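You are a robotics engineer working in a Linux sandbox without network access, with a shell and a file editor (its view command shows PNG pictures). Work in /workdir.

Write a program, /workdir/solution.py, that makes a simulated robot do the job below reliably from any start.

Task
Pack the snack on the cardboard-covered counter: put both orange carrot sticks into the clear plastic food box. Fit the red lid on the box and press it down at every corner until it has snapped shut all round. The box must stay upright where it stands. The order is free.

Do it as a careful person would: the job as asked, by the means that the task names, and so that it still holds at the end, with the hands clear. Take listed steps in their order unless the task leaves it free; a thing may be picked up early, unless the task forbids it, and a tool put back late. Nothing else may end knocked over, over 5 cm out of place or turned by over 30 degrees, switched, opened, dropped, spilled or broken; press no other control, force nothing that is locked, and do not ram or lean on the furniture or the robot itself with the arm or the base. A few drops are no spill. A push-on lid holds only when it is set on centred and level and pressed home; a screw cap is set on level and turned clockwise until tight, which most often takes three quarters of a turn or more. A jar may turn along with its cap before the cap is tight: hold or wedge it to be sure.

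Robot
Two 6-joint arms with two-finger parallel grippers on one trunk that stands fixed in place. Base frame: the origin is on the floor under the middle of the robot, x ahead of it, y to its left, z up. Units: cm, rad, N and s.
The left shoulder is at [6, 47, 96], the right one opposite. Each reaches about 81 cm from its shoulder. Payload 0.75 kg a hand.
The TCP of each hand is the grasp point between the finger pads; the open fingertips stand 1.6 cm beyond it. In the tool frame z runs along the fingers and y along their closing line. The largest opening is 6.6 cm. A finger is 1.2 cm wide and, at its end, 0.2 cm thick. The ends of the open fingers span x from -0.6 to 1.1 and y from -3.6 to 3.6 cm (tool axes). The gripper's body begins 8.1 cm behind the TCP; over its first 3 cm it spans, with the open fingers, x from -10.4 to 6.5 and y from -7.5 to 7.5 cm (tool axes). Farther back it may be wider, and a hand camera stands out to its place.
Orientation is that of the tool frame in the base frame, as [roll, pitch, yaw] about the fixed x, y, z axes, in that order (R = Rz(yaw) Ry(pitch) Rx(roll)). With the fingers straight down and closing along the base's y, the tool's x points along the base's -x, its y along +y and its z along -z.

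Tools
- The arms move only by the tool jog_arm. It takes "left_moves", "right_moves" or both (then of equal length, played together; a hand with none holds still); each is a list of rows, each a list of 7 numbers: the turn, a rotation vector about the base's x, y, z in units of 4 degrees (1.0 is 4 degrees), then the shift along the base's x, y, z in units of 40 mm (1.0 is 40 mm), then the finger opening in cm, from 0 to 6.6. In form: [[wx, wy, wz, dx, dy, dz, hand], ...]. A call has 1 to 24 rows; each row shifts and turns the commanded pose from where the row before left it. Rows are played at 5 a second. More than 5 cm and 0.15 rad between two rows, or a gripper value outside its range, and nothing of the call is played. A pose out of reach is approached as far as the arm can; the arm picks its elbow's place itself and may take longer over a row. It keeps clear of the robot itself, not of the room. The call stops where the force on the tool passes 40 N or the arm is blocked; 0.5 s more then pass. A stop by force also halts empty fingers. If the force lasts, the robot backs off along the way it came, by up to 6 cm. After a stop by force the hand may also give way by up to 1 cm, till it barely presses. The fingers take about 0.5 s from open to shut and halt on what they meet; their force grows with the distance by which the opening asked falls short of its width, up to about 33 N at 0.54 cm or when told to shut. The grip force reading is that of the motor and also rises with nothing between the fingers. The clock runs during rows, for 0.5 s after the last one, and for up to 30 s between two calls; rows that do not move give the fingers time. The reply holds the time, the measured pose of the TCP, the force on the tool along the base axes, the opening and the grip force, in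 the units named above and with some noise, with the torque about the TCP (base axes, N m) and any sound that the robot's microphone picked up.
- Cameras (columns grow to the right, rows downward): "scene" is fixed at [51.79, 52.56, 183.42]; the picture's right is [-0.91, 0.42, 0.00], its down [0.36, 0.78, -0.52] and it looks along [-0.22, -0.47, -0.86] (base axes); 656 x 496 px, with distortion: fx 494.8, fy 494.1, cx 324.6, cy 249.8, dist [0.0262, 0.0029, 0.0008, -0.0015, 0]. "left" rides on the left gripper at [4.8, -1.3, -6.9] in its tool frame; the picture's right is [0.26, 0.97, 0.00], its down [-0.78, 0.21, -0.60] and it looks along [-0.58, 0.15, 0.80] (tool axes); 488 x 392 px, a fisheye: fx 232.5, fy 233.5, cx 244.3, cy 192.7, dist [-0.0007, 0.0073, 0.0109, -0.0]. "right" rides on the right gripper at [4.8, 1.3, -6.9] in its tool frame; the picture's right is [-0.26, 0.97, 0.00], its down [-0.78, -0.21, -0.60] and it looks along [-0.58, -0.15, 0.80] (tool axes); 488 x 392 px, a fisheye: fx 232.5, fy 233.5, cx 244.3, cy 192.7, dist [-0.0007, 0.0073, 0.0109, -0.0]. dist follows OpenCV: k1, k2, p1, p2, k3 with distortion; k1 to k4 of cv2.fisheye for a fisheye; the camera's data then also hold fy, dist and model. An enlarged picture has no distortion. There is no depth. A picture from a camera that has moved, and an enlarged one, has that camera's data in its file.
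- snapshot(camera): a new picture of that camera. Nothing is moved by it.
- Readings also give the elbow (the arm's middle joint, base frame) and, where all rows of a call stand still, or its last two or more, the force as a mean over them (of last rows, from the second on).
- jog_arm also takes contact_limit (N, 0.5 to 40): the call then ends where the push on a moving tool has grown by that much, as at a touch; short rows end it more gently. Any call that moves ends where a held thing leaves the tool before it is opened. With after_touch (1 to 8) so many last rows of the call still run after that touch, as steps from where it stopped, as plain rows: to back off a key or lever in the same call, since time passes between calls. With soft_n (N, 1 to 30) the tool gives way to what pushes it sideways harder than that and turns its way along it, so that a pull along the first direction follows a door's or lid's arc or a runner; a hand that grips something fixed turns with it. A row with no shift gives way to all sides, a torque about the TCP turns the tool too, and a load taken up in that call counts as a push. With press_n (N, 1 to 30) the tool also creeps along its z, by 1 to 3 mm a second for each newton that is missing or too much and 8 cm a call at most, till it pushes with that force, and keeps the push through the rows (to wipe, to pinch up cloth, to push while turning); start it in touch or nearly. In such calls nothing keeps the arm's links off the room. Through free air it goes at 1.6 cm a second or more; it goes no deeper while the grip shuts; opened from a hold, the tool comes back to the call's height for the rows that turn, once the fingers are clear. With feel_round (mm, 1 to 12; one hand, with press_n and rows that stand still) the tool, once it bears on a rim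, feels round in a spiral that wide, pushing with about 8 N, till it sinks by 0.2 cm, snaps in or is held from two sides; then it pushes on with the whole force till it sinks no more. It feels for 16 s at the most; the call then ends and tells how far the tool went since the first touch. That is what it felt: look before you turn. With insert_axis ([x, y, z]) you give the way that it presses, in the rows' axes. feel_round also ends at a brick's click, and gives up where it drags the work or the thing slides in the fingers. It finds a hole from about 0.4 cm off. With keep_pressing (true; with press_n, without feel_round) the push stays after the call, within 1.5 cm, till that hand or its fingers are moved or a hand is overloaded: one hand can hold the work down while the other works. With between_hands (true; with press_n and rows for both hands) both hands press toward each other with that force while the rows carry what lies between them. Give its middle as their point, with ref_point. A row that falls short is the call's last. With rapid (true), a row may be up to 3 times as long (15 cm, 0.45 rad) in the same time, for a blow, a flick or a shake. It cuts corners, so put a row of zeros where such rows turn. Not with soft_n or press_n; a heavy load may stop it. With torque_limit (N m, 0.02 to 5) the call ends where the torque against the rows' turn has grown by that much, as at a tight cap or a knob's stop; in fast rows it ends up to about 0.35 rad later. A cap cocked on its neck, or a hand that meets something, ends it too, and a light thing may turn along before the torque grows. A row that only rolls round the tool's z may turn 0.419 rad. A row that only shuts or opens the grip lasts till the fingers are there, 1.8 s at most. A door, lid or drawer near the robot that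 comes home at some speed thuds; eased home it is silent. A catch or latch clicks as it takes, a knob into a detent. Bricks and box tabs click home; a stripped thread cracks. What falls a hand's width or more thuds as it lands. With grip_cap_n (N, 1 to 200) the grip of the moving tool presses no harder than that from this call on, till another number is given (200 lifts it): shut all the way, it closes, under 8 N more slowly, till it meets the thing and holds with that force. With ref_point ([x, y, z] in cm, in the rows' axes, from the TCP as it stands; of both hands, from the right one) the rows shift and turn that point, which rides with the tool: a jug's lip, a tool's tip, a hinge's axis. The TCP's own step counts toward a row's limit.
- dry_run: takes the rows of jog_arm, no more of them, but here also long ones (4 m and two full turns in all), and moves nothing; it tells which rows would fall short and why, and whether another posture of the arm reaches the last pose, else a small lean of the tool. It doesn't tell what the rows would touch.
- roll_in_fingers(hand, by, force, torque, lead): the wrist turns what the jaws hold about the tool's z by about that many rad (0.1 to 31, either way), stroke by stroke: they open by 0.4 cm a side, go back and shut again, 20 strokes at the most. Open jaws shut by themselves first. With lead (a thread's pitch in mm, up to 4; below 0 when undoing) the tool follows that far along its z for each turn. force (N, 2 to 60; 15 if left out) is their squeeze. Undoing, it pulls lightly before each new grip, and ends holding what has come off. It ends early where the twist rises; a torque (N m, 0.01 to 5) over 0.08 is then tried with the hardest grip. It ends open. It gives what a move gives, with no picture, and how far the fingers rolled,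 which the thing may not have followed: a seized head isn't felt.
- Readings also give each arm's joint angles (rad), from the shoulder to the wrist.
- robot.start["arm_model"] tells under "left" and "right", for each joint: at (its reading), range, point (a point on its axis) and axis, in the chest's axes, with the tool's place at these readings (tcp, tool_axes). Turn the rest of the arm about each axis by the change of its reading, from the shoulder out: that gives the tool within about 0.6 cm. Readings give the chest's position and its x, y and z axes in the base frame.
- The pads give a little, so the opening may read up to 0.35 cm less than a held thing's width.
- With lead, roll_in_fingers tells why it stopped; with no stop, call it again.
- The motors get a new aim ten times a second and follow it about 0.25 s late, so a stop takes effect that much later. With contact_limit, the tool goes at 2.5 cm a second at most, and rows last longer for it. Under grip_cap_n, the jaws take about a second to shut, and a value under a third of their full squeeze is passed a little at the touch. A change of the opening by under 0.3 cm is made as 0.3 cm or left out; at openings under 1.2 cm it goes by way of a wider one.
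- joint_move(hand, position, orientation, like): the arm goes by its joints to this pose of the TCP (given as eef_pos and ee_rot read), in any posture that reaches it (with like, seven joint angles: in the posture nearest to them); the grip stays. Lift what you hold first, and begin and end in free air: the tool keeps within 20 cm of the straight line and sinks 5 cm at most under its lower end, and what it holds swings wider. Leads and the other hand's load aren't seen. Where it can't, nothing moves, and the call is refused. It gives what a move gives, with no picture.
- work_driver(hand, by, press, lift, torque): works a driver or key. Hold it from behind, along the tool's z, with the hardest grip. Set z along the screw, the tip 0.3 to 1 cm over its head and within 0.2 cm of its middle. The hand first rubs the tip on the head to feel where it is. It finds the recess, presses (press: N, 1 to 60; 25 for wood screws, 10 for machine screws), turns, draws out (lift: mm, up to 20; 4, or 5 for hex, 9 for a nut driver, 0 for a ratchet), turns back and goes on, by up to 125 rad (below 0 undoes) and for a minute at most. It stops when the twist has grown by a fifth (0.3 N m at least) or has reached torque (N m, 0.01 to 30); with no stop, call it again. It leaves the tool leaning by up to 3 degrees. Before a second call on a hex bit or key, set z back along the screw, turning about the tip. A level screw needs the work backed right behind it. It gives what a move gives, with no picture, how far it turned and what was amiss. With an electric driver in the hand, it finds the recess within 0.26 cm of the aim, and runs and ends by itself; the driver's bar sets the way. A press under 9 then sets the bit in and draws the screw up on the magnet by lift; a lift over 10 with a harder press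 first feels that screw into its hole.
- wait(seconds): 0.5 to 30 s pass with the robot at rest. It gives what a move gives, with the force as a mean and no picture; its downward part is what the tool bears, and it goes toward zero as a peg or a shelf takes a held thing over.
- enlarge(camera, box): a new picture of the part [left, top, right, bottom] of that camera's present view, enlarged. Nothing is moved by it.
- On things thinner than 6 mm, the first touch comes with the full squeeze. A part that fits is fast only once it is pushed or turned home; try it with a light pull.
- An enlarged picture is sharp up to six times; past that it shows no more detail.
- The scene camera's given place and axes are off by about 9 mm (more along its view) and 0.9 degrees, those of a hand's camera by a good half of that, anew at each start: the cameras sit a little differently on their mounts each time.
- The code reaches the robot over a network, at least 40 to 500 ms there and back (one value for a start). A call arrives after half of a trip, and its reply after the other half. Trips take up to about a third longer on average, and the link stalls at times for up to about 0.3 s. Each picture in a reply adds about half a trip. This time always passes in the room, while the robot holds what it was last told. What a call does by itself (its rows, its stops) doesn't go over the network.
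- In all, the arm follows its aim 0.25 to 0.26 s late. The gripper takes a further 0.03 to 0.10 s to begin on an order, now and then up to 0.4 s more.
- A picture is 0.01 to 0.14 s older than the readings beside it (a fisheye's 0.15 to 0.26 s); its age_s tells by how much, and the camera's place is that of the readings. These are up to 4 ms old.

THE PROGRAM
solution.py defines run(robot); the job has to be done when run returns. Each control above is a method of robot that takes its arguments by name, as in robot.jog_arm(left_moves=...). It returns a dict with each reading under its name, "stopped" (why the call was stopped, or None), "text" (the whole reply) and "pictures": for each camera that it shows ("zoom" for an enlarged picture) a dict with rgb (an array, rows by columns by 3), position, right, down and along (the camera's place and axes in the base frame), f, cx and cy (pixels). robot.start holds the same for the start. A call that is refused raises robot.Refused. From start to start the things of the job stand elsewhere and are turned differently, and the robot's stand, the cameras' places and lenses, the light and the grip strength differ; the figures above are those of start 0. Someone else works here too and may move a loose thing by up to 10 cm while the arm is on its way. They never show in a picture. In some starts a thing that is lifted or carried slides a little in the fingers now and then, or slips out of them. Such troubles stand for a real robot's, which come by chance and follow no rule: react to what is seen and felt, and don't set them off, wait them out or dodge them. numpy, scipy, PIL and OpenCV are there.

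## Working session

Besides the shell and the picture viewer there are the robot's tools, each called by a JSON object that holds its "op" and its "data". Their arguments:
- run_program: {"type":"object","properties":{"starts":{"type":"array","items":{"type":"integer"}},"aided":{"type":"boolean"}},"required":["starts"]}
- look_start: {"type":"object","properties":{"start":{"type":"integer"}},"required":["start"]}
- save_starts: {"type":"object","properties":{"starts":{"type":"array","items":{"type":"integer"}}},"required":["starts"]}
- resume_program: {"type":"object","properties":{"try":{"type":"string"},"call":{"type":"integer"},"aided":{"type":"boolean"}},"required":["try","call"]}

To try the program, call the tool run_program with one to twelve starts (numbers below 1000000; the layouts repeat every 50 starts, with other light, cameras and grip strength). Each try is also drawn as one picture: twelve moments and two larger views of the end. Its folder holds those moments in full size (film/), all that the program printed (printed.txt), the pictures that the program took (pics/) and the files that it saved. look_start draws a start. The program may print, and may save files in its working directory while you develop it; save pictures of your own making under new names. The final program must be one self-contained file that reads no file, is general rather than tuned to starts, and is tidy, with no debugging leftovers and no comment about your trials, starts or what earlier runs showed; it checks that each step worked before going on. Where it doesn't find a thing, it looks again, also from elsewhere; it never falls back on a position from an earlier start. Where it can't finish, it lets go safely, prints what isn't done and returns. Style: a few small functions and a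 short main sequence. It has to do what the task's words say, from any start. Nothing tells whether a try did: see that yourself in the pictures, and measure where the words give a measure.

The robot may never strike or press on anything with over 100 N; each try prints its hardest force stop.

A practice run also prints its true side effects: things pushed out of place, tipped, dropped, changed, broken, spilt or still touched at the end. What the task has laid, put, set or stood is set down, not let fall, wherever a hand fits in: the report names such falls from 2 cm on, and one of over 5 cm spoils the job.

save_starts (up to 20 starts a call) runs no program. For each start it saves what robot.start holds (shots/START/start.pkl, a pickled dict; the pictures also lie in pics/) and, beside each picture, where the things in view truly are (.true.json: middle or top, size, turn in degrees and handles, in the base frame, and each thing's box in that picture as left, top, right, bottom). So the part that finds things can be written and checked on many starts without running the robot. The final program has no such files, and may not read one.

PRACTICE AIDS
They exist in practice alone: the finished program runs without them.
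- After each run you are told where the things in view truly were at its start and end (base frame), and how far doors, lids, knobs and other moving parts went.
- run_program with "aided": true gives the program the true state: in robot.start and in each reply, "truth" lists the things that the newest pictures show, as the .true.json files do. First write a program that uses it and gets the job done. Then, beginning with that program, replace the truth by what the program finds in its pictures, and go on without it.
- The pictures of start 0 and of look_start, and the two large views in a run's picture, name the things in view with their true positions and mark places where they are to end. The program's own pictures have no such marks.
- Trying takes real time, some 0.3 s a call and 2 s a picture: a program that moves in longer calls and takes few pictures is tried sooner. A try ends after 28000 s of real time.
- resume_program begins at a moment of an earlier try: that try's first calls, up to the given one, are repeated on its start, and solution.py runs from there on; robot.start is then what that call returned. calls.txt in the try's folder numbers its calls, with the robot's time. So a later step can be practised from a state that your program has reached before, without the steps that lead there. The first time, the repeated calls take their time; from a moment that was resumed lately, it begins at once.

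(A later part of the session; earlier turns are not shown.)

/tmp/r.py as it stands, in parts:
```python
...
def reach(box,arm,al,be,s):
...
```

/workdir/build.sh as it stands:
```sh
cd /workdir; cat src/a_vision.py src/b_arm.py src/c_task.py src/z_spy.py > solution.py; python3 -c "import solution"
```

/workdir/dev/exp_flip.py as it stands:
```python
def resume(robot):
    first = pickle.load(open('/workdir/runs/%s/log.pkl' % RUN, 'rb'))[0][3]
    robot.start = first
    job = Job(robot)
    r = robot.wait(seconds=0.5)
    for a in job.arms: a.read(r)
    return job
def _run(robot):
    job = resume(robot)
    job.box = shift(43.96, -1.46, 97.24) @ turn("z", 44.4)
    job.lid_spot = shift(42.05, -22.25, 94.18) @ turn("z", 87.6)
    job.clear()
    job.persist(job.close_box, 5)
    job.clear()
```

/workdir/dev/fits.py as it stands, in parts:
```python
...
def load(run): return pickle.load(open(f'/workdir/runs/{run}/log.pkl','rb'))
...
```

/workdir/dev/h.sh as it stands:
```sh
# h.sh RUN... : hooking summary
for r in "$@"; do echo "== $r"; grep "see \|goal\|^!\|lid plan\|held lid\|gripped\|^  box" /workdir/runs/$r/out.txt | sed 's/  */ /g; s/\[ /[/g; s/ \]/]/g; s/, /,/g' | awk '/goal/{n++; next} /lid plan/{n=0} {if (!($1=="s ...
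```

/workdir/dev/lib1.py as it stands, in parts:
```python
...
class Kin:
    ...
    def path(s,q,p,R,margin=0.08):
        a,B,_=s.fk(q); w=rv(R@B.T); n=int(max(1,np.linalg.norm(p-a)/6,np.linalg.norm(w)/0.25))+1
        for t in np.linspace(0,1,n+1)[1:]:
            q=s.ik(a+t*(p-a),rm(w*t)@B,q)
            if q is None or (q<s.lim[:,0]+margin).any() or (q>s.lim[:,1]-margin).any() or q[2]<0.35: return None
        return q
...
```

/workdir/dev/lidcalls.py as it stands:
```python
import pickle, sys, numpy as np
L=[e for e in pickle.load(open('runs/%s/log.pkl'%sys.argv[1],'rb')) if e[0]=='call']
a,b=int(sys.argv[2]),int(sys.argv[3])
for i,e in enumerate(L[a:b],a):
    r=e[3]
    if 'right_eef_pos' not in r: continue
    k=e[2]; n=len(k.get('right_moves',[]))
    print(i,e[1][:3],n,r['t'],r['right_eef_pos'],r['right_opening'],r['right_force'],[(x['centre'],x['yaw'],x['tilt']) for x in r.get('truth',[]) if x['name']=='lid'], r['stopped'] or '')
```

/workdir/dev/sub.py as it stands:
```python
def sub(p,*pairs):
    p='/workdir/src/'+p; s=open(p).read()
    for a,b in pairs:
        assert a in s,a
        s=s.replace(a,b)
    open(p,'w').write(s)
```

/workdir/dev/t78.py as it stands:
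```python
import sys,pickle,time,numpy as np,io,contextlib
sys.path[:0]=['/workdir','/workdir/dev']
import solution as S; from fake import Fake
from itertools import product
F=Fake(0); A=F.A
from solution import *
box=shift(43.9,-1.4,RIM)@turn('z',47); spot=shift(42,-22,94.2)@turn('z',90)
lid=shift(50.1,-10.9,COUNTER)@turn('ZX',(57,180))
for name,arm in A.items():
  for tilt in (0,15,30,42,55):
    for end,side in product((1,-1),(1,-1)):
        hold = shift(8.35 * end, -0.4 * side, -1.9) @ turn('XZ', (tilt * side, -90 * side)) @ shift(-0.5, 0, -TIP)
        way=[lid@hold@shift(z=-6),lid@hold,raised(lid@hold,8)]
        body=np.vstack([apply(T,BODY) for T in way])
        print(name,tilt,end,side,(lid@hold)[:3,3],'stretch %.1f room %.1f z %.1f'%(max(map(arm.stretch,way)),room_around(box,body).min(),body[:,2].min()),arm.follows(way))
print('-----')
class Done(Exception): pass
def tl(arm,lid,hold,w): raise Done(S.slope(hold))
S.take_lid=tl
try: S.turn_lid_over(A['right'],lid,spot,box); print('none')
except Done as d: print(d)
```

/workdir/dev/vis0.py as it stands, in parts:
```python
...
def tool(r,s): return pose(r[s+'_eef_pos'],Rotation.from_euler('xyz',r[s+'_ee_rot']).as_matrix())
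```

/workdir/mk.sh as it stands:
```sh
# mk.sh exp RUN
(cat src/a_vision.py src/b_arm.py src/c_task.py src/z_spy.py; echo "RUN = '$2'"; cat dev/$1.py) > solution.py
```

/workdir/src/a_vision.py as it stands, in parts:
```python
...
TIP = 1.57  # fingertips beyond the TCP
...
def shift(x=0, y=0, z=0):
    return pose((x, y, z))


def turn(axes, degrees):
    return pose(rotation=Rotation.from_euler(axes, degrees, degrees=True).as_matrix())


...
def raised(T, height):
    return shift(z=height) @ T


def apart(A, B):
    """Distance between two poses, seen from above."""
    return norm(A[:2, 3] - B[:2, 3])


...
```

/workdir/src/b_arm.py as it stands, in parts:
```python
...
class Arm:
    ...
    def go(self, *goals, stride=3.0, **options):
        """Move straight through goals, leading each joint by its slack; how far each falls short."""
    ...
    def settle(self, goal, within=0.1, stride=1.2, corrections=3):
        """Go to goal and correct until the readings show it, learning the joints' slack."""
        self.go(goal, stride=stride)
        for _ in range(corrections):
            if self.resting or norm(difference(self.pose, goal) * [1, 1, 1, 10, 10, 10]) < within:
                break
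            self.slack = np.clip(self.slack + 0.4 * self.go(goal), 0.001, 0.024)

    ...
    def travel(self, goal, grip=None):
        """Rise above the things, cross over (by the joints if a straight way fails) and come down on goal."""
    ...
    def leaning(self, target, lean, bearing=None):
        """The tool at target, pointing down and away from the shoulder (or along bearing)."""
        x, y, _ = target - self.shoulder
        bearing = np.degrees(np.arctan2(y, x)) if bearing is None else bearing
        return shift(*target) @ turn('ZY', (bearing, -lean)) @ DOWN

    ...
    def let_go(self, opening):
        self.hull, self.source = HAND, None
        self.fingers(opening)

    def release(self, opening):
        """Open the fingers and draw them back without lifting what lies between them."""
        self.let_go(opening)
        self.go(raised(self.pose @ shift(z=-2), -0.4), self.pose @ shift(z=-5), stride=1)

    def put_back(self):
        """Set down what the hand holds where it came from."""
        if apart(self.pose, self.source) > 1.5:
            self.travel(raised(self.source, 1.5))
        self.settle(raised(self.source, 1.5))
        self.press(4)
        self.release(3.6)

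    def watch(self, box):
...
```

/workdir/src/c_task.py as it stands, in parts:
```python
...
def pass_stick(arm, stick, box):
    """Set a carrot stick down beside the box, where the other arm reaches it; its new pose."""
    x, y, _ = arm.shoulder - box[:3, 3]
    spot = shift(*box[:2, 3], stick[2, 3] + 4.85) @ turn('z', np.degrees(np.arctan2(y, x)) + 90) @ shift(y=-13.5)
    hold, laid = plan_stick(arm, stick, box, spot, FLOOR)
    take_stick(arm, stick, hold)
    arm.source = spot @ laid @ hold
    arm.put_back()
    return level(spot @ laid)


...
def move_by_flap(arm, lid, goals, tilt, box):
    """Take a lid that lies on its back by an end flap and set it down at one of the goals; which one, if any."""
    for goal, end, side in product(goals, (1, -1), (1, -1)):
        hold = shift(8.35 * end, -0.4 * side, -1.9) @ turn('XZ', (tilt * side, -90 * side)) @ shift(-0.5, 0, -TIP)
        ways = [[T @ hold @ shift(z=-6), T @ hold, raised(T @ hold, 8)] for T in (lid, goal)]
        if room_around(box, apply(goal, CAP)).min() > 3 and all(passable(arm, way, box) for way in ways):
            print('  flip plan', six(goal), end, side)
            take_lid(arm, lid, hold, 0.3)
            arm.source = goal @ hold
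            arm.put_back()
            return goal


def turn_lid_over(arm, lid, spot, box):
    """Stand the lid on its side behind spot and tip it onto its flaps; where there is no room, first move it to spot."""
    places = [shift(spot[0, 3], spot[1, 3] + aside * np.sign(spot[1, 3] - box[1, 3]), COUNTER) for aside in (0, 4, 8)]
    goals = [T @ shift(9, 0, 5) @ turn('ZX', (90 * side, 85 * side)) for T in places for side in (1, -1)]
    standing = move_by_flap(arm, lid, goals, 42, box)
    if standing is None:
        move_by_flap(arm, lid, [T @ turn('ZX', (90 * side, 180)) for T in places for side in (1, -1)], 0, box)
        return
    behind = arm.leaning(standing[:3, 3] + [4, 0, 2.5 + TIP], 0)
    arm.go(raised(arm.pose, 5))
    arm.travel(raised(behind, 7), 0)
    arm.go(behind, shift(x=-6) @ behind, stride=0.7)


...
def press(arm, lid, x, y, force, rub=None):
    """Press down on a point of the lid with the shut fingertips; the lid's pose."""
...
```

```bash
cd /workdir; for r in 038 039 040 041; do echo == $r; grep "flip plan\|^!\|found" runs/${r}_start102/out.txt | sed 's/  */ /g' | cut -c1-150; done; n=$(grep -n "" runs/041_start102/calls.txt | wc -l); python3 dev/lidcalls.py 041_start102 22 50 | cut -c1-200
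```

```text
== 038
 found [ 40.92 -27.46 90.92 -172.65 2.74 92.79] [(42.3, -26.6, 92.3, -90.0, 180)] skew [-2.76 7.75 0.05]
 flip plan 0 1 -1
! the lid lay on its back 36 158.7
! no lid is found 55 200.0
! no lid is found 72 238.4
== 039
 found [ 42.17 -26.6 91.09 -178.28 0.06 92.43] [(42.3, -26.6, 92.3, -90.0, 180)] skew [0.54 2.32 0.01]
 flip plan 4 1 -1
! the lid lay on its back 34 156.5
 found [ 50.49 -31.79 91.13 179.59 -0.76 91.31] [(50.8, -31.7, 92.3, 89.0, 180)] skew [0.63 2.24 0.01]
 flip plan 4 1 -1
! the lid lay on its back 71 239.7
 found [ 50.66 -32.45 91.09 179.07 -1.19 90.74] [(50.9, -32.2, 92.3, -92.0, 180)] skew [ 0.33 2.18 -0. ]
 flip plan 4 1 -1
! the lid lay on its back 110 323.9
== 040
 found [ 42.03 -26.7 91.06 -178.47 0.3 92.39] [(42.3, -26.6, 92.3, -90.0, 180)] skew [0.24 2.86 0.01]
 flip plan 4 1 -1
! the lid lay on its back 37 161.8
 found [ 50.72 -30.65 91.11 179.01 0.26 90.76] [(51.0, -30.5, 92.3, 88.0, 180)] skew [0.58 2.28 0.03]
 flip plan 4 1 -1
! the right arm was stopped: stopped in row 4 (right hand): the held thing left the tool; the commanded pose is now the measured one 63 214.0
 found [ 48.83 -30.45 91.04 178.74 0.77 79.2 ] [(49.1, -30.4, 92.3, 77.0, 180)] skew [0.67 2.42 0.03]
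 flip plan 4 -1 -1
! the lid lay on its back 100 303.7
== 041
 found [ 42.12 -26.63 91.07 -179.16 0.15 92.43] [(42.3, -26.6, 92.3, -90.0, 180)] skew [0.56 2.49 0.01]
 flip plan 4 1 -1
! the lid lay on its back 38 164.4
 found [ 39.49 -30.99 94.22 0. 0. 87.86] [(39.4, -30.9, 93.3, 85.0, 0)] skew [ 0.24 1.42 -0. ]
! snapped True true [-0. 0. 0.7] -1 tilt 0
22 jog 2 125.7 [41.3, -17.3, 94.55] 3.21 [1.3, 2.4, 6.3] [([42.3, -26.6, 92.3], -90.0, 180)] 
23 jog 2 127.0 [41.37, -17.37, 94.36] 3.21 [-0.2, 2.0, 5.5] [([42.3, -26.6, 92.3], -90.0, 180)] 
24 jog 3 128.8 [41.34, -17.42, 94.23] 0.24 [-3.0, -4.3, 4.0] [([42.3, -26.5, 92.3], -90.0, 180)] 
25 jog 4 130.6 [41.43, -17.52, 97.58] 0.24 [-0.1, -1.3, -9.0] [([42.3, -26.5, 95.5], -90.0, 179)] 
26 jog 4 132.4 [41.51, -17.41, 104.07] 0.24 [1.2, -1.2, -9.0] [([42.4, -26.3, 102.0], -90.0, 179)] 
27 jog 24 138.3 [43.42, -36.97, 111.53] 0.21 [10.8, 6.3, 6.7] [([44.2, -29.3, 107.9], 98.0, 92)] 
28 jog 6 140.4 [42.41, -39.64, 99.87] 0.21 [0.7, 0.4, 4.5] [([45.4, -32.1, 98.3], 83.0, 97)] 
29 jog 3 142.0 [42.29, -39.26, 98.7] 0.21 [1.0, 2.9, 4.3] [([45.0, -31.6, 97.3], 86.0, 95)] 
30 jog 2 143.4 [42.2, -39.33, 98.46] 0.21 [-8.3, -2.8, -0.3] [([44.9, -31.7, 97.0], 86.0, 95)] 
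31 jog 2 144.8 [42.32, -39.61, 98.59] 0.21 [0.7, -0.7, -5.3] [([45.1, -32.0, 97.1], 85.0, 96)] 
32 jog 2 146.1 [42.37, -39.48, 98.91] 0.21 [2.2, -2.3, -6.2] [([45.2, -31.9, 97.5], 85.0, 95)] 
33 jog 12 149.5 [42.74, -39.28, 97.78] 0.21 [0.8, -1.9, 8.0] [([45.6, -31.7, 96.7], 85.0, 92)] 
34 jog 3 151.3 [42.67, -39.3, 97.43] 3.63 [2.6, -0.3, 4.7] [([45.4, -31.4, 96.4], 85.0, 90)] 
35 jog 7 153.7 [38.55, -39.36, 100.17] 3.63 [13.4, 3.0, -0.1] [([45.4, -31.4, 96.4], 85.0, 90)] 
36 jog 3 155.3 [38.49, -39.36, 105.05] 3.63 [1.7, 0.1, -9.3] [([45.4, -31.4, 96.4], 85.0, 90)] 
37 jog 16 159.5 [49.32, -30.99, 107.52] 0.0 [-21.2, -8.3, -11.6] [([45.4, -31.4, 96.4], 85.0, 90)] 
38 jog 20 164.4 [43.48, -31.29, 100.06] 0.0 [17.2, 7.5, 5.0] [([39.4, -30.9, 93.3], 85.0, 0)] 
39 jog 4 166.2 [43.45, -31.02, 104.07] 0.0 [-1.0, -0.5, -9.1] [([39.4, -30.9, 93.3], 85.0, 0)] 
40 jog 10 169.2 [19.95, -46.8, 115.08] 6.6 [3.2, 1.9, -9.1] [([39.4, -30.9, 93.3], 85.0, 0)] 
42 jog 12 174.7 [40.55, -12.83, 111.61] 6.6 [-15.4, -16.4, -14.5] [([39.4, -30.9, 93.3], 85.0, 0)] 
43 wai 0 176.1 [40.56, -12.8, 111.64] 6.6 [-13.4, -15.7, -11.9] [([39.4, -30.9, 93.3], 85.0, 0)] 
45 jog 7 182.9 [38.56, -31.09, 106.5] 6.6 [15.8, 9.1, 4.7] [([39.4, -30.9, 93.3], 85.0, 0)] 
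46 wai 0 184.4 [38.53, -31.12, 106.49] 6.6 [14.8, 8.7, 5.3] [([39.4, -30.9, 93.3], 85.0, 0)] 
48 jog 0 189.6 [38.47, -31.23, 106.49] 6.6 [11.3, 6.4, 2.0] [([39.4, -30.9, 93.3], 85.0, 0)] 
49 wai 0 191.1 [38.46, -31.24, 106.5] 6.6 [10.3, 5.9, 1.8] [([39.4, -30.9, 93.3], 85.0, 0)] 
```

```bash
cd /workdir; python3 dev/lidcalls.py 039_start102 26 35 | cut -c1-200; python3 dev/lidcalls.py 040_start102 27 38 | cut -c1-200;  python3 dev/lidcalls.py 038_start102 26 37 | cut -c1-200; python3 dev/lidcalls.py 044_start122 108 120 | cut -c1-200;python3 dev/lidcalls.py 044_start122 184 195 | cut -c1-200
```

```text
26 jog 4 133.8 [39.97, -17.32, 103.8] 0.45 [0.5, -1.7, -10.6] [([40.9, -26.3, 102.0], -99.0, 180)] 
27 jog 24 139.7 [43.19, -37.62, 111.89] 0.45 [11.1, 5.8, 5.9] [([43.9, -29.7, 109.1], 95.0, 90)] 
28 jog 5 141.7 [42.57, -39.67, 101.3] 0.42 [-0.1, 2.2, 6.8] [([44.8, -31.9, 100.4], 85.0, 88)] 
29 jog 2 143.1 [42.53, -39.53, 100.37] 0.42 [0.8, 1.5, 4.7] [([44.6, -31.8, 99.5], 87.0, 86)] 
30 jog 12 146.4 [42.51, -39.55, 99.61] 0.42 [1.0, 1.5, 5.9] [([44.6, -31.8, 98.7], 87.0, 86)] 
31 jog 3 148.2 [42.45, -39.49, 99.53] 3.63 [0.6, 0.1, 3.3] [([44.7, -31.6, 96.4], 89.0, 90)] 
32 jog 7 150.6 [38.56, -39.47, 102.67] 3.63 [13.1, 3.0, 0.6] [([44.7, -31.6, 96.4], 89.0, 90)] 
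33 jog 9 153.4 [49.04, -31.23, 100.3] 0.0 [2.8, 0.6, 7.0] [([50.8, -31.7, 92.3], 89.0, 180)] 
34 jog 11 156.5 [42.39, -30.93, 100.33] 0.0 [15.8, 7.3, 3.8] [([50.8, -31.7, 92.3], 89.0, 180)] 
27 jog 4 133.8 [39.73, -17.25, 97.45] 0.54 [-0.1, -1.6, -9.7] [([40.4, -26.3, 95.9], -102.0, 179)] 
28 jog 4 135.6 [39.83, -17.21, 103.83] 0.54 [-0.9, -0.3, -9.6] [([40.5, -26.2, 102.2], -101.0, 179)] 
29 jog 24 141.5 [43.07, -37.84, 111.78] 0.54 [10.9, 6.1, 5.8] [([43.7, -29.8, 109.6], 96.0, 89)] 
30 jog 5 143.5 [42.37, -39.62, 101.25] 0.51 [0.0, 1.0, 6.2] [([44.5, -31.8, 100.8], 87.0, 86)] 
31 jog 2 144.9 [42.54, -39.48, 100.39] 0.51 [0.9, 3.4, 5.7] [([44.5, -31.7, 100.0], 88.0, 84)] 
32 jog 12 148.3 [42.61, -39.46, 98.89] 0.51 [1.2, 2.4, 4.7] [([44.6, -31.7, 98.5], 88.0, 84)] 
33 jog 3 150.0 [42.6, -39.49, 98.81] 3.63 [0.3, 0.8, 5.0] [([51.0, -30.5, 92.3], 88.0, 180)] 
34 jog 7 152.4 [38.69, -39.35, 101.8] 3.63 [13.2, 3.5, 1.2] [([51.0, -30.5, 92.3], 88.0, 180)] 
35 jog 3 154.0 [38.62, -39.35, 106.71] 3.63 [2.6, -1.2, -9.3] [([51.0, -30.5, 92.3], 88.0, 180)] 
36 jog 9 156.8 [49.26, -31.05, 107.51] 0.0 [-21.8, -7.1, -11.0] [([51.0, -30.5, 92.3], 88.0, 180)] 
37 jog 20 161.8 [43.09, -31.35, 100.28] 0.0 [17.3, 6.8, 3.8] [([51.0, -30.5, 92.3], 88.0, 180)] 
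26 jog 3 132.5 [39.86, -17.29, 94.14] 0.45 [-0.2, -0.5, -0.8] [([40.8, -26.4, 92.3], -99.0, 180)] 
27 jog 4 134.2 [39.86, -17.3, 97.4] 0.36 [-0.9, -2.7, -10.4] [([41.2, -26.4, 95.3], -96.0, 178)] 
28 jog 4 136.0 [39.97, -17.34, 104.19] 0.36 [0.0, -0.6, -10.3] [([41.4, -26.2, 102.0], -95.0, 178)] 
29 jog 24 142.1 [36.87, -30.17, 119.43] 0.24 [7.1, 10.4, 6.8] [([36.7, -28.9, 110.3], 132.0, 98)] 
30 jog 19 146.8 [32.57, -35.37, 100.39] 0.24 [2.5, 0.7, 7.7] [([35.8, -28.2, 100.0], 86.0, 61)] 
31 jog 3 148.4 [32.7, -35.45, 98.81] 0.24 [0.9, 4.0, 8.4] [([35.8, -28.3, 98.6], 87.0, 59)] 
32 jog 2 149.8 [32.72, -35.6, 98.89] 0.24 [1.0, -1.6, -13.7] [([35.8, -28.4, 98.7], 87.0, 59)] 
33 jog 2 151.2 [32.67, -35.5, 98.96] 0.24 [0.3, -5.3, -9.6] [([35.8, -28.3, 98.8], 87.0, 59)] 
34 jog 12 154.6 [32.72, -35.37, 98.51] 0.24 [1.2, -3.3, 7.3] [([35.9, -28.2, 98.6], 87.0, 59)] 
35 jog 3 156.3 [32.79, -35.37, 98.41] 3.63 [0.1, -6.8, 6.9] [([35.8, -28.2, 96.2], 90.0, 63)] 
36 jog 7 158.7 [27.67, -35.86, 99.28] 3.63 [5.4, 10.7, -8.8] [([32.6, -30.3, 96.4], 69.0, 71)] 
108 jog 19 632.1 [48.0, -13.93, 99.41] 0.17 [1.4, 1.9, 5.4] [([51.1, -22.4, 99.2], -89.0, 90)] 
109 jog 3 633.2 [48.14, -13.79, 98.58] 0.17 [1.7, 2.9, 5.2] [([51.3, -22.2, 98.3], -89.0, 89)] 
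110 jog 2 634.2 [48.47, -14.07, 98.62] 0.17 [6.4, 9.7, -2.7] [([51.6, -22.5, 98.4], -89.0, 89)] 
111 jog 2 635.2 [48.28, -13.88, 98.73] 0.17 [0.6, -1.3, -9.5] [([51.4, -22.3, 98.5], -89.0, 89)] 
112 jog 10 637.8 [48.29, -13.81, 97.97] 0.17 [0.5, 2.3, 5.6] [([51.5, -22.2, 97.5], -89.0, 87)] 
113 jog 10 640.3 [48.37, -13.75, 96.72] 0.17 [0.4, 3.1, 7.8] [([51.4, -22.1, 96.5], -90.0, 86)] 
114 jog 10 642.9 [48.38, -13.73, 96.69] 0.17 [-0.4, 1.0, 8.7] [([51.5, -22.1, 96.5], -90.0, 86)] 
115 jog 3 644.3 [48.28, -13.72, 96.13] 3.57 [0.3, 1.8, 4.9] [([57.8, -22.1, 92.3], -90.0, 180)] 
116 jog 7 646.3 [44.4, -13.85, 99.22] 3.57 [10.5, 12.4, -2.5] [([57.8, -22.1, 92.3], -90.0, 180)] 
117 jog 3 647.5 [44.19, -13.85, 103.98] 3.57 [1.9, 0.3, -6.7] [([57.8, -22.1, 92.3], -90.0, 180)] 
118 jog 17 651.5 [54.79, -22.4, 106.95] 0.0 [-25.0, -11.3, -13.6] [([57.8, -22.1, 92.3], -90.0, 180)] 
119 jog 20 656.1 [48.97, -22.33, 100.87] 0.0 [21.2, 12.2, 6.2] [([57.8, -22.1, 92.3], -90.0, 180)] 
184 jog 20 773.4 [48.07, -14.08, 99.06] 0.21 [1.4, 1.3, 6.0] [([50.5, -22.5, 98.7], 92.0, 91)] 
185 jog 3 774.5 [48.3, -13.83, 98.8] 0.21 [11.0, 14.0, -1.7] [([51.0, -22.2, 98.3], 93.0, 88)] 
186 jog 2 775.5 [48.3, -13.89, 98.76] 0.21 [10.7, 13.1, -1.3] [([50.9, -22.2, 98.3], 93.0, 88)] 
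187 jog 10 778.1 [48.16, -14.02, 97.64] 0.21 [1.6, 2.8, 5.3] [([50.8, -22.3, 97.0], 93.0, 86)] 
188 jog 10 780.6 [48.25, -13.9, 96.92] 0.24 [0.1, 1.1, 8.8] [([50.9, -22.2, 96.5], 93.0, 86)] 
189 jog 10 783.2 [48.25, -13.88, 96.9] 0.24 [-1.1, 0.4, 7.2] [([50.9, -22.2, 96.5], 93.0, 86)] 
190 jog 3 784.6 [48.18, -13.89, 96.47] 3.64 [0.0, 1.7, 4.5] [([57.3, -22.0, 92.3], 93.0, 180)] 
191 jog 7 786.6 [44.3, -14.05, 99.7] 3.64 [10.5, 12.8, -2.0] [([57.3, -22.0, 92.3], 93.0, 180)] 
192 jog 3 787.7 [44.19, -14.07, 104.48] 3.64 [1.6, -0.5, -8.6] [([57.3, -22.0, 92.3], 93.0, 180)] 
193 jog 17 791.7 [54.69, -22.35, 106.83] 0.0 [-26.4, -11.9, -13.8] [([57.3, -22.0, 92.3], 93.0, 180)] 
194 jog 19 796.1 [49.04, -22.31, 100.87] 0.0 [21.8, 11.9, 7.1] [([57.3, -22.0, 92.3], 93.0, 180)] 
```

```bash
cd /workdir; head -3 runs/044_start122/calls.txt; wc -l runs/044_start122/calls.txt; sed -n 264,272p runs/044_start122/calls.txt; cat dev/sub.py
```

```text
1 2.7 s jog_arm
2 6.0 s jog_arm
3 6.0 s snapshot
426 runs/044_start122/calls.txt
264 495.0 s jog_arm
265 497.2 s jog_arm
266 499.2 s jog_arm
267 500.6 s jog_arm
268 501.5 s jog_arm
269 504.1 s jog_arm
270 504.2 s snapshot
271 509.1 s jog_arm
272 510.2 s wait
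def sub(p,*pairs):
    p='/workdir/src/'+p; s=open(p).read()
    for a,b in pairs:
        assert a in s,a
        s=s.replace(a,b)
    open(p,'w').write(s)
```

```bash
cd /workdir; cp -r src /tmp/src_before_lean; cat > /tmp/e.py <<'E'
import sys; sys.path.insert(0,'/workdir/dev')
from sub import sub
sub('b_arm.py',('''    def put_back(self):
        """Set down what the hand holds where it came from."""
        if apart(self.pose, self.source) > 1.5:
            self.travel(raised(self.source, 1.5))
        self.settle(raised(self.source, 1.5))
        self.press(4)
        self.release(3.6)
''','''    def set_down(self, tool):
        """Lower what the hand holds onto the counter, which it meets at about that pose of the tool."""
        if apart(self.pose, tool) > 1.5:
            self.travel(raised(tool, 1.5))
        self.settle(raised(tool, 1.5))
        self.press(4)
'''))
sub('c_task.py',('''    arm.source = spot @ laid @ hold
    arm.put_back()
''','''    arm.set_down(spot @ laid @ hold)
    arm.release(3.6)
'''),('''and set it down at one of the goals; which one, if any."""''','''and bring it to one of the goals; whether one is in reach."""'''),
('''            arm.source = goal @ hold
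            arm.put_back()
            return goal
''','''            arm.set_down(goal @ hold)
            return True
    return False
'''),
('''"""Stand the lid on its side behind spot and tip it onto its flaps; where there is no room, first move it to spot."""''',
'''"""Lean the lid on its side at spot and let it down onto its flaps; if it is hemmed in, only move it to spot."""'''),
('''    goals = [T @ shift(9, 0, 5) @ turn('ZX', (90 * side, 85 * side)) for T in places for side in (1, -1)]
    standing = move_by_flap(arm, lid, goals, 42, box)
    if standing is None:
        move_by_flap(arm, lid, [T @ turn('ZX', (90 * side, 180)) for T in places for side in (1, -1)], 0, box)
        return
    behind = arm.leaning(standing[:3, 3] + [4, 0, 2.5 + TIP], 0)
    arm.go(raised(arm.pose, 5))
    arm.travel(raised(behind, 7), 0)
    arm.go(behind, shift(x=-6) @ behind, stride=0.7)
''','''    leaning = [T @ shift(6, 0, 5.2) @ turn('ZX', (90 * side, 66 * side)) for T in places for side in (1, -1)]
    lying = [T @ turn('ZX', (90 * side, 180)) for T in places for side in (1, -1)]
    if move_by_flap(arm, lid, leaning, 42, box):
        arm.let_go(2.4)
        arm.go(shift(x=-10) @ arm.pose, stride=1)
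    elif move_by_flap(arm, lid, lying, 0, box):
        arm.release(3.6)
'''),
('''                    arm.put_back()
''','''                    arm.set_down(arm.source)
                    arm.release(3.6)
'''))
E
python3 /tmp/e.py; sh build.sh; python3 dev/t78.py | sed -n '/-----/,$p'; python3 dev/t77.py | cut -c1-160 | head -20; sed -i 's/job.persist(job.close_box, 5)/job.persist(job.close_box, 1)/' dev/exp_flip.py; sh mk.sh exp_flip 043_start122
```

```text
-----
  flip plan [ 42.  -22.   91.5 180.    0.   90. ] -1 1
0.0
Counter({('stand', 'right'): 390, ('none', 'right'): 10}) 0.2
('none', 'right', array([35.,  2.]), 1, array([33.5, -7.8]), 0.0)
('none', 'right', array([61.,  5.]), 124, array([47.1, -8.4]), 0.0)
('none', 'right', array([46.,  8.]), 160, array([41.2, -4.4]), 0.0)
('none', 'right', array([31., 11.]), 50, array([40.2, -0.8]), 0.0)
('none', 'right', array([45., 12.]), 153, array([47.1, -8.4]), 0.0)
('none', 'right', array([52.,  3.]), 31, array([37.6, -0.3]), 0.0)
('none', 'right', array([52., -1.]), 72, array([37.8,  2.3]), 0.0)
('none', 'right', array([37., 15.]), 4, array([41. ,  0.3]), 0.0)
('none', 'right', array([33., 11.]), 9, array([41. ,  0.3]), 0.0)
('none', 'right', array([48., -2.]), 95, array([37.6, -0.3]), 0.0)
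```

{"op": "resume_program", "data": {"try": "044_start122", "call": 269, "aided": true}}

```text
start 122: the program ran to its end; ended at 570 s after 34 calls; force stops 0; side effects: none; picture: runs/045_start122/film.png
truly, at the start (base frame, cm): carrot stick middle [54.7, 32.1, 92.0], turned 29.0 degrees; food box middle [43.9, -2.2, 94.5], turned 45.0 degrees; carrot stick middle [51.0, 10.6, 92.0], turned -20.0 degrees; lid middle [41.0, -22.0, 93.3], turned -90.0 degrees; battery pack middle [61.9, 6.0, 94.1], turned -90.0 degrees; outer right hinge screw middle [64.7, 18.6, 94.6], slid to 0.0 (shut 0.0, open 1.2); inner right hinge screw middle [64.7, 23.4, 94.6], slid to 0.0 (shut 0.0, open 1.2); right door hinge middle [66.8, 21.0, 93.8], slid to -0.0 (shut 0.0, open 0.8)
truly, at the end (base frame, cm): carrot stick middle [46.1, -1.9, 93.5], turned -130.0 degrees; food box middle [43.9, -1.4, 94.5], turned 47.0 degrees; carrot stick middle [45.2, -3.4, 92.4], turned -135.0 degrees; countertop sample middle [48.0, -63.5, 94.5], turned -90.0 degrees; countertop sample middle [47.9, -63.6, 92.5], turned -93.0 degrees; lid middle [45.2, -23.0, 93.3], turned 106.0 degrees
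truly, parts that move: outer right hinge screw slides from 0 (shut) to 12 (open) mm: 0 at the start, 0 to 0 on the way, 0 at the end; inner right hinge screw slides from 0 (shut) to 12 (open) mm: 0 at the start, 0 to 0 on the way, 0 at the end; right door hinge slides from 0 (shut) to 8 (open) mm: -0 at the start, -0 to -0 on the way, -0 at the end; cordless driver trigger slides from 0 (shut) to 8 (open) mm: -0 at the start, -0 to -0 on the way, -0 at the end; driver bit turns from 0 (shut) to 360 (open) degrees: -0 at the start, -0 to -0 on the way, -0 at the end; driver direction switch turns from 0 (shut) to 50 (open) degrees: 0 at the start, 0 to 0 on the way, 0 at the end
! the lid lay on its back 31 564.6
```

```bash
cd /workdir; python3 dev/lidcalls.py 045_start122 18 35 | cut -c1-200
```

```text
18 wai 0 536.8 [39.78, -13.88, 94.7] 3.18 [-7.1, -8.5, -0.1] [([41.9, -22.2, 92.3], -87.0, 180)] 
20 jog 2 538.0 [40.32, -13.89, 94.04] 3.18 [-8.0, -10.0, 0.9] [([41.9, -22.2, 92.3], -87.0, 180)] 
21 jog 2 538.9 [40.48, -13.8, 94.02] 3.18 [-7.1, -10.8, -0.7] [([41.9, -22.2, 92.3], -87.0, 180)] 
22 jog 3 540.4 [40.64, -13.87, 94.03] 0.24 [-6.2, -11.3, 0.8] [([41.9, -22.3, 92.4], -88.0, 180)] 
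23 jog 4 541.8 [40.6, -13.71, 97.38] 0.24 [0.7, -0.2, -9.9] [([41.9, -22.1, 95.6], -88.0, 179)] 
24 jog 4 543.2 [40.71, -13.47, 104.28] 0.24 [0.3, -0.4, -8.8] [([41.9, -21.9, 102.4], -88.0, 179)] 
25 jog 24 548.7 [43.37, -23.43, 106.74] 0.32 [7.0, 9.1, 5.6] [([40.5, -20.2, 99.7], 154.0, 101)] 
26 jog 20 553.3 [45.1, -30.69, 98.89] 0.24 [0.8, 1.6, 6.6] [([47.6, -22.3, 98.6], 89.0, 76)] 
27 jog 2 554.2 [45.13, -30.65, 98.03] 0.24 [0.7, 1.5, 5.6] [([47.5, -22.1, 97.8], 89.0, 74)] 
28 jog 10 556.8 [45.23, -30.69, 96.38] 0.24 [1.6, 0.3, 9.2] [([47.6, -22.1, 96.4], 90.0, 74)] 
29 jog 10 559.4 [45.26, -30.7, 96.35] 0.24 [0.6, -0.4, 8.1] [([47.6, -22.1, 96.4], 90.0, 73)] 
30 jog 3 561.6 [45.25, -30.7, 96.38] 2.42 [1.9, 0.8, 1.8] [([46.7, -22.4, 95.7], 101.0, 49)] 
31 jog 12 564.6 [35.23, -30.84, 96.05] 2.42 [8.1, 8.3, -6.4] [([45.2, -23.0, 93.3], 106.0, 0)] 
32 jog 4 566.0 [31.46, -30.85, 97.46] 2.42 [7.0, 10.3, -5.9] [([45.2, -23.0, 93.3], 106.0, 0)] 
33 jog 4 567.4 [31.29, -30.8, 104.84] 2.42 [3.7, 0.7, -9.0] [([45.2, -23.0, 93.3], 106.0, 0)] 
34 jog 10 570.0 [20.12, -46.75, 114.47] 6.58 [-4.4, 3.9, -10.8] [([45.2, -23.0, 93.3], 106.0, 0)] 
```

```bash
cd /workdir; python3 - <<'E'
import sys; sys.path.insert(0,'/workdir/dev')
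from sub import sub
sub('c_task.py',('66 * side','63 * side'),('leaning, 42, box','leaning, 44, box'))
import pickle
L=[e for e in pickle.load(open('runs/041_start102/log.pkl','rb')) if e[0]=='call']; print(len(L)-1, L[1][3]['t'])
E
wc -l runs/041_start102/calls.txt; sh build.sh; python3 dev/t77.py | cut -c1-160 | head -1; sed 's/job.box = .*/job.box = shift(46.45, -8.3, 96.86) @ turn("z", 81.9)/; s/job.lid_spot = .*/job.lid_spot = shift(36.16, -27.11, 94.26) @ turn("z", 92.7)/; s/close_box, 1/close_box, 3/' dev/exp_flip.py > dev/exp_flip2.py; sh mk.sh exp_flip2 037_start102
```

```text
112 77.2
145 runs/041_start102/calls.txt
Counter({('stand', 'right'): 390, ('none', 'right'): 10}) 0.1
```

```bash
cd /workdir; sed -n 30,36p runs/041_start102/calls.txt; python3 dev/lidcalls.py 037_start102 28 36 | cut -c1-220
```

```text
30 69.7 s jog_arm
31 71.5 s jog_arm
32 73.3 s jog_arm
33 75.6 s jog_arm
34 77.2 s wait
35 81.0 s jog_arm
36 86.8 s jog_arm
28 jog 2 67.0 [30.87, -25.81, 94.54] 3.21 [-6.5, -10.5, 0.7] [([36.0, -27.0, 93.3], -90.0, 0)] 
29 jog 2 68.3 [30.96, -25.64, 94.46] 3.21 [1.3, -1.5, 4.8] [([36.0, -27.0, 93.3], -90.0, 0)] 
30 jog 2 69.7 [30.93, -25.67, 94.46] 3.21 [5.8, 11.8, -2.7] [([36.0, -27.0, 93.3], -90.0, 0)] 
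31 jog 3 71.5 [30.88, -25.75, 94.44] 1.92 [5.5, 11.4, -1.0] [([36.1, -27.0, 93.4], -90.0, 2)] 
32 jog 4 73.3 [30.93, -25.59, 98.29] 1.92 [0.9, -0.8, -10.8] [([36.1, -26.8, 97.1], -90.0, 2)] 
33 jog 3 75.6 [31.01, -25.56, 104.08] 0.0 [0.9, 1.3, 1.1] [([42.3, -26.6, 92.3], -90.0, 180)] stopped in row 3 (right hand): the held thing left the tool; the commanded pose is now the measured one
34 jog 0 79.4 [31.0, -25.57, 104.06] 0.0 [0.7, 1.5, 1.1] [([42.3, -26.6, 92.3], -90.0, 180)] 
35 jog 24 85.2 [20.06, -46.9, 114.19] 6.6 [-5.7, 1.4, -11.2] [([42.3, -26.6, 92.3], -90.0, 180)] 
```

{"op": "resume_program", "data": {"try": "037_start102", "call": 33, "aided": true}}

```text
start 102: the program ran to its end; ended at 456 s after 198 calls; force stops 0; side effects: none; picture: runs/046_start102/film.png
truly, at the start (base frame, cm): carrot stick middle [47.3, 23.0, 92.0], turned -162.0 degrees; food box middle [47.1, -8.4, 94.5], turned 79.0 degrees; carrot stick middle [32.9, 23.6, 92.0], turned 142.0 degrees; lid middle [36.0, -27.0, 93.3], turned -90.0 degrees; battery pack middle [56.9, 1.0, 94.1], turned -90.0 degrees; outer right hinge screw middle [59.7, 13.6, 94.6], slid to 0.0 (shut 0.0, open 1.2); inner right hinge screw middle [59.7, 18.4, 94.6], slid to 0.0 (shut 0.0, open 1.2); right door hinge middle [61.8, 16.0, 93.8], slid to -0.0 (shut 0.0, open 0.8)
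truly, at the end (base frame, cm): carrot stick middle [47.3, 23.0, 92.0], turned -162.0 degrees; food box middle [44.4, -8.2, 94.5], turned 79.0 degrees; carrot stick middle [32.9, 23.6, 92.0], turned 142.0 degrees; countertop sample middle [43.0, -68.5, 94.5], turned -90.0 degrees; countertop sample middle [42.9, -68.6, 92.5], turned -93.0 degrees
truly, parts that move: outer right hinge screw slides from 0 (shut) to 12 (open) mm: 0 at the start, 0 to 0 on the way, 0 at the end; inner right hinge screw slides from 0 (shut) to 12 (open) mm: 0 at the start, 0 to 0 on the way, 0 at the end; right door hinge slides from 0 (shut) to 8 (open) mm: -0 at the start, -0 to -0 on the way, -0 at the end; cordless driver trigger slides from 0 (shut) to 8 (open) mm: -0 at the start, -0 to -0 on the way, -0 at the end; driver bit turns from 0 (shut) to 360 (open) degrees: -0 at the start, -0 to -0 on the way, -0 at the end; driver direction switch turns from 0 (shut) to 50 (open) degrees: 0 at the start, 0 to 0 on the way, 0 at the end; left door hinge slides from 0 (shut) to 8 (open) mm: -0 at the start, -0 to -0 on the way, -0 at the end; distance meter clear button slides from 0 (shut) to 3 (open) mm: -0 at the start, -0 to -0 on the way, -0 at the end
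! the lid lay on its back 38 163.7
! rubbed [-0.12 -0.89  1.47 -9.17  0.45 -0.27] true [-0.06 -0.22  1.4 ] 0 tilt 9 [(45.9, -7.9, 94.5, 79.0, 0)]
! rubbed [ 0.04 -1.58  1.48 -9.13  0.47 -0.07] true [ 0.04 -0.2   1.4 ] 0 tilt 9 [(45.2, -8.0, 94.5, 79.0, 0)]
! rubbed [ 0.13 -2.74  1.   -0.25  0.44  0.32] true [0.  0.  0.9] 0 tilt 0 [(44.4, -7.9, 94.5, 79.0, 0)]
```

```bash
cd /workdir; python3 dev/lidcalls.py 046_start102 33 40 | cut -c1-200; sh dev/h.sh 046_start102; grep "pressed\|watch" runs/046_start102/out.txt | sed 's/  */ /g' | cut -c1-200
```

```text
33 jog 2 151.3 [39.24, -39.54, 97.87] 0.18 [2.5, 0.5, -9.5] [([42.3, -32.2, 97.8], 87.0, 68)] 
34 jog 2 152.7 [39.3, -39.42, 97.86] 0.18 [1.3, 5.3, -10.3] [([42.3, -32.1, 97.8], 88.0, 68)] 
35 jog 10 155.6 [39.55, -39.3, 96.43] 0.18 [2.2, 1.3, 9.0] [([42.5, -32.0, 96.6], 88.0, 66)] 
36 jog 10 158.6 [39.63, -39.32, 96.24] 0.18 [1.4, -1.8, 11.7] [([42.6, -32.1, 96.6], 88.0, 65)] 
37 jog 3 160.3 [39.59, -39.37, 95.99] 2.37 [1.0, 0.9, 6.5] [([41.5, -31.6, 95.5], 94.0, 42)] 
38 jog 12 163.7 [30.16, -39.27, 96.27] 2.37 [10.0, 9.4, -5.8] [([38.8, -32.4, 93.3], 90.0, 0)] 
39 jog 4 165.1 [30.05, -39.35, 96.32] 2.37 [9.2, 7.5, -4.8] [([38.8, -32.4, 93.3], 90.0, 0)] 
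== 046_start102
  gripped 0.24 94.28 [(42.3,-26.5,92.3,-90.0,180)]
 ! the lid lay on its back 38 163.7
  lid plan 0 0 180 [180,180] True
  gripped 1.92 94.47 [(39.0,-32.4,93.4,90.0,2)]
0  see [0.67 0.97 4.92 -14.45 6.62 -0.45] 0.92 true [-0.47 -0.7 4.8] 0 tilt 16 73
  box [-0.01 -0.02 0.01 0.02 -0.01 -0.12] 0.75
3  see [-0.09 0.76 2.9 -10.02 5.1 -0.11] 0.93 true [0.02 -0.61 2.8] 0 tilt 11 84
4  see [-0.48 0.93 2.44 -9.3 -0.35 -0.47] 0.92 true [0.04 -0.71 2.3] -1 tilt 9 87
5  see [-0.4 -0.48 1.66 -10.05 -0.13 0.39] 0.91 true [0.02 -0.1 1.5] 0 tilt 10 90
6  see [-0.35 -0.34 1.93 -9.26 0.35 -0.03] 0.92 true [0.06 -0.29 1.8] 0 tilt 9 93
6  see [-0.36 -0.34 1.47 -9.22 0.43 -0.12] 0.97 true [0.06 -0.29 1.4] 0 tilt 9 96
6  see [-0.12 -0.89 1.47 -9.17 0.45 -0.27] 0.96 true [-0.06 -0.22 1.4] 0 tilt 9 108
 ! rubbed [-0.12 -0.89 1.47 -9.17 0.45 -0.27] true [-0.06 -0.22 1.4] 0 tilt 9 [(45.9,-7.9,94.5,79.0,0)]
6  see [0.04 -1.58 1.48 -9.13 0.47 -0.07] 0.93 true [0.04 -0.2 1.4] 0 tilt 9 121
 ! rubbed [0.04 -1.58 1.48 -9.13 0.47 -0.07] true [0.04 -0.2 1.4] 0 tilt 9 [(45.2,-8.0,94.5,79.0,0)]
6  see [0.13 -2.74 1. -0.25 0.44 0.32] 0.97 true [0. 0. 0.9] 0 tilt 0 134
 ! rubbed [0.13 -2.74 1. -0.25 0.44 0.32] true [0. 0. 0.9] 0 tilt 0 [(44.4,-7.9,94.5,79.0,0)]
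 watch [ 46.26 -9.06 97.65 -0.55 -2.9 -102.7 ] 0.86
 pressed 0 0 [ 0.05 -0.2 -0.46 -170.98 28.84 -33.9 ] [19.1, 15.1, 10.2] [(46.3, -7.9, 98.1, 79.0, 9)] [(46.0, -7.9, 94.5, 79.0, 0)]
 pressed 0 0 [ -0.08 -0.19 -0.46 -171.27 26.93 -33.92] [16.9, 14.2, 10.5] [(45.7, -8.0, 98.1, 79.0, 9)] [(45.5, -7.9, 94.5, 79.0, 0)]
 pressed 0 0 [ -0.19 -0.36 -0.49 -171.05 26.54 -33.42] [17.4, 15.1, 9.7] [(44.7, -7.9, 98.1, 79.0, 9)] [(44.5, -7.9, 94.5, 79.0, 0)]
 pressed 0 0 [ -0.23 0.14 -0.58 178.88 17.92 -36.1 ] [10.1, 10.7, 18.9] [(44.5, -7.9, 97.4, 79.0, 0)] [(44.5, -7.9, 94.5, 79.0, 0)]
 pressed 5.2 1.8 [ 4.95 2.11 -0.44 179.46 17.45 -41.19] [8.7, 8.3, 16.3] [(44.4, -8.0, 97.4, 80.0, 0)] [(44.4, -8.0, 94.5, 79.0, 0)]
 pressed -5.2 -1.8 [ -5.46 -1.64 -0.38 179.13 26.16 -31.84] [12.1, 14.8, 15.8] [(44.4, -8.0, 97.5, 79.0, 0)] [(44.4, -8.0, 94.6, 79.0, 0)]
 pressed 5.2 -1.8 [ 5.12 -1.85 -0.38 179.05 18.1 -38.25] [7.3, 8.4, 15.3] [(44.4, -8.0, 97.4, 80.0, 0)] [(44.4, -8.0, 94.5, 79.0, 0)]
 pressed -5.2 1.8 [ -5.31 1.77 -0.53 178.4 29.97 -35.57] [12.3, 13.8, 15.1] [(44.4, -8.1, 97.5, 79.0, 0)] [(44.4, -8.1, 94.5, 79.0, 0)]
```

```bash
cd /workdir; cat > dev/t79.py <<'E'
import sys,re,numpy as np
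def nums(s): return [float(x) for x in re.findall(r'-?\d+\.?\d*(?:e-?\d+)?',s)]
for r in sys.argv[1:]:
    ep=[];eps=[]
    for l in open(f'/workdir/runs/{r}/out.txt'):
        if 'lid plan' in l: ep=[];eps.append(ep)
        if l.startswith('  goal'): ep.append(('g',nums(l)))
        if l.startswith('  see') and 'true' in l: ep.append(('s',nums(l)))
    for ep in eps:
        S=[];n=0
        for k,v in ep:
            if k=='g': n+=1; g=v
            else: S.append((n,v,g if n else None))
        if n<5: continue
        s0=[v for k,v,_ in S if k==2][-1]; sg=np.sign(s0[1]*s0[8]); e=np.sign(s0[0])
        out=[];last=None
        for k,v,g in S:
            if k>=4 and len(out)<n-2:
                out.append('x%5.2f/%5.2f y%5.2f/%5.2f z%4.2f t%4.1f'%(v[0]*e,v[7]*sg*e,v[1],v[8]*sg,v[2],-v[3]))
        print(r[-8:].replace('start',''),' | '.join(out))
E
python3 dev/t79.py $(ls runs | grep "^04[236]\|^037")
```

```text
102 x-0.49/-0.04 y 0.78/ 0.71 z2.13 t 9.9 | x-0.36/-0.06 y-0.34/ 0.29 z1.95 t 9.8 | x-0.33/ 0.02 y-1.17/-0.10 z0.99 t 0.1
103 x-0.74/ 0.01 y 0.82/ 0.86 z2.15 t10.0 | x-0.54/ 0.03 y-0.42/ 0.22 z1.96 t 9.6 | x-0.59/ 0.00 y-0.76/ 0.00 z0.83 t-0.9
105 x-0.43/ 0.05 y 0.78/ 0.67 z1.98 t 9.5 | x-0.44/ 0.06 y-0.31/ 0.13 z2.06 t 9.3 | x-0.39/ 0.06 y-0.38/ 0.13 z1.46 t 6.6
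107 x-0.53/-0.17 y 0.75/ 0.51 z2.17 t10.1 | x-0.36/ 0.11 y-0.28/ 0.19 z1.76 t 9.3 | x-0.30/ 0.11 y-0.33/ 0.19 z1.28 t 6.9
113 x-0.45/-0.08 y 0.76/ 0.67 z1.99 t10.3 | x-0.68/ 0.03 y-0.42/ 0.09 z2.16 t 9.2 | x-0.70/-0.00 y-0.74/-0.00 z1.17 t 0.4
115 x-0.38/-0.04 y 0.82/ 0.60 z2.01 t 9.8 | x-0.65/-0.12 y-0.37/ 0.29 z2.14 t 9.3 | x-0.66/-0.01 y-0.48/ 0.20 z1.42 t 7.1
118 x-0.34/ 0.15 y 0.94/ 0.77 z2.47 t 7.9 | x-0.57/ 0.13 y-0.39/ 0.34 z2.28 t 6.2
118 x-0.12/-0.07 y 1.06/ 0.94 z2.56 t 9.1 | x-0.44/-0.11 y-0.31/ 0.16 z1.82 t 9.8 | x-0.25/-0.00 y-1.64/-0.00 z1.11 t-0.4
121 x-0.48/-0.07 y 0.74/ 0.72 z1.90 t10.5 | x-0.50/ 0.09 y-0.31/ 0.18 z1.87 t 9.4 | x-0.45/ 0.09 y-0.41/ 0.18 z1.37 t 5.6
104 x-0.64/-0.10 y 0.83/ 0.63 z1.81 t 9.7 | x-0.55/ 0.05 y-0.36/ 0.09 z1.84 t 9.3 | x-0.44/ 0.14 y-0.55/ 0.03 z1.46 t 2.9
106 x-0.51/ 0.09 y 0.85/ 0.72 z1.62 t10.3 | x-0.46/ 0.08 y-0.37/ 0.18 z1.73 t 9.5 | x-0.52/-0.00 y-0.73/-0.00 z0.83 t 0.6
108 x-0.50/-0.04 y 0.84/ 0.78 z2.00 t 9.8 | x-0.45/ 0.07 y-0.27/ 0.35 z2.03 t 9.3 | x-0.33/ 0.00 y-0.43/ 0.28 z1.47 t 8.5
110 x-0.37/-0.09 y 0.83/ 0.50 z1.65 t10.2 | x-0.38/ 0.00 y-0.42/ 0.20 z1.71 t 9.6 | x-0.29/ 0.00 y-0.47/ 0.20 z1.25 t 6.6
112 x-0.50/-0.04 y 0.78/ 0.54 z1.79 t 9.9 | x-0.34/ 0.05 y-0.34/ 0.13 z1.74 t 9.6 | x-0.39/ 0.04 y-0.66/-0.09 z1.13 t-0.2
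116 x-0.45/-0.08 y 0.87/ 0.80 z2.00 t 9.7 | x-0.58/ 0.05 y-0.25/ 0.22 z1.81 t 9.6 | x-0.50/ 0.02 y-0.17/ 0.32 z1.47 t 8.6
119 x-0.64/-0.02 y 0.78/ 0.51 z1.89 t10.2 | x-0.40/ 0.07 y-0.25/ 0.12 z1.76 t 9.3 | x-0.48/-0.00 y-0.66/ 0.00 z1.10 t-0.1
124 x-0.45/-0.01 y 0.70/ 0.58 z1.97 t 8.7 | x-0.34/ 0.05 y-0.41/ 0.28 z2.01 t 8.8 | x-0.40/ 0.00 y-0.81/ 0.00 z1.51 t 2.6
106 x-0.55/ 0.00 y 0.86/ 0.73 z1.66 t 9.7 | x-0.37/ 0.03 y-0.35/ 0.10 z1.76 t 9.4 | x-0.41/-0.00 y-0.69/-0.00 z0.89 t 0.1
109 x-0.52/-0.04 y 0.66/ 0.41 z2.14 t 5.6 | x-0.58/ 0.09 y-0.46/ 1.20 z2.13 t 4.1 | x-0.54/ 0.06 y-0.77/ 1.30 z1.76 t-7.1
109 x-0.41/ 0.04 y 0.66/ 0.76 z1.96 t10.0 | x-0.37/-0.07 y-0.29/ 0.19 z1.84 t 9.3 | x-0.36/-0.09 y-0.65/-0.03 z0.88 t-0.4
111 x-0.48/-0.11 y 0.71/ 0.50 z1.74 t10.0 | x-0.44/-0.00 y-0.30/ 0.20 z1.53 t 9.3 | x-0.44/ 0.00 y-0.67/-0.10 z0.92 t-0.1
114 x-0.51/-0.36 y 1.01/ 1.49 z2.15 t 9.1 | x-0.34/-0.20 y-0.19/ 0.10 z2.00 t 7.5
114 x-0.52/-0.64 y 1.03/ 1.39 z2.17 t 9.7 | x-0.42/-0.07 y-0.40/-0.07 z2.13 t 8.4 | x-0.72/-0.28 y-0.89/-0.42 z1.79 t-6.4
114 x-0.56/-0.12 y 0.77/ 0.99 z1.97 t10.3 | x-0.45/ 0.00 y-0.26/-0.00 z1.83 t 9.4 | x-0.40/-0.00 y-0.54/-0.14 z0.59 t 1.8
117 x-0.42/-0.04 y 0.89/ 0.71 z1.89 t10.0 | x-0.46/-0.05 y-0.43/ 0.61 z1.68 t 9.8 | x-0.46/-0.00 y-2.55/ 1.10 z1.44 t10.7
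120 x-0.49/ 0.02 y 0.92/ 0.94 z1.75 t 8.5 | x-0.53/ 0.07 y-0.23/ 0.86 z1.70 t 9.3 | x 0.01/-0.03 y-3.44/ 1.26 z1.47 t10.7
120 x-0.39/-0.02 y 0.81/ 0.63 z1.99 t 9.7 | x-0.37/ 0.06 y-0.21/ 0.13 z1.70 t 9.4 | x-0.37/ 0.00 y-0.62/ 0.00 z1.03 t-0.1
123 x-0.35/ 0.00 y 0.93/ 1.06 z1.97 t 9.4 | x-0.53/-0.06 y-0.32/ 0.22 z1.64 t 9.8 | x-0.65/-0.07 y-0.52/ 0.07 z1.15 t 2.0
125 x-0.56/-0.02 y 0.84/ 0.85 z1.94 t10.1 | x-0.51/-0.05 y-0.35/ 0.44 z1.53 t 9.4 | x-0.61/ 0.01 y-1.24/ 0.32 z1.47 t 8.8
125 x-0.56/-0.02 y 0.82/ 0.76 z1.94 t10.1 | x-0.49/-0.02 y-0.29/ 0.22 z1.65 t 9.7 | x-0.40/ 0.04 y-0.58/ 0.09 z1.31 t 2.2
126 x-0.39/-0.09 y 1.02/ 0.90 z1.82 t10.6 | x-0.80/-0.01 y-0.32/ 0.10 z1.66 t 9.2 | x-0.76/ 0.00 y-0.66/ 0.00 z1.03 t-0.3
102 x-0.48/-0.04 y 0.93/ 0.71 z2.44 t 9.3 | x-0.40/-0.02 y-0.48/ 0.10 z1.66 t10.1 | x-0.35/-0.06 y-0.34/ 0.29 z1.93 t 9.3 | x-0.36/-0.06 y-0.34/ 0.29 z1.47 t 9.2
```

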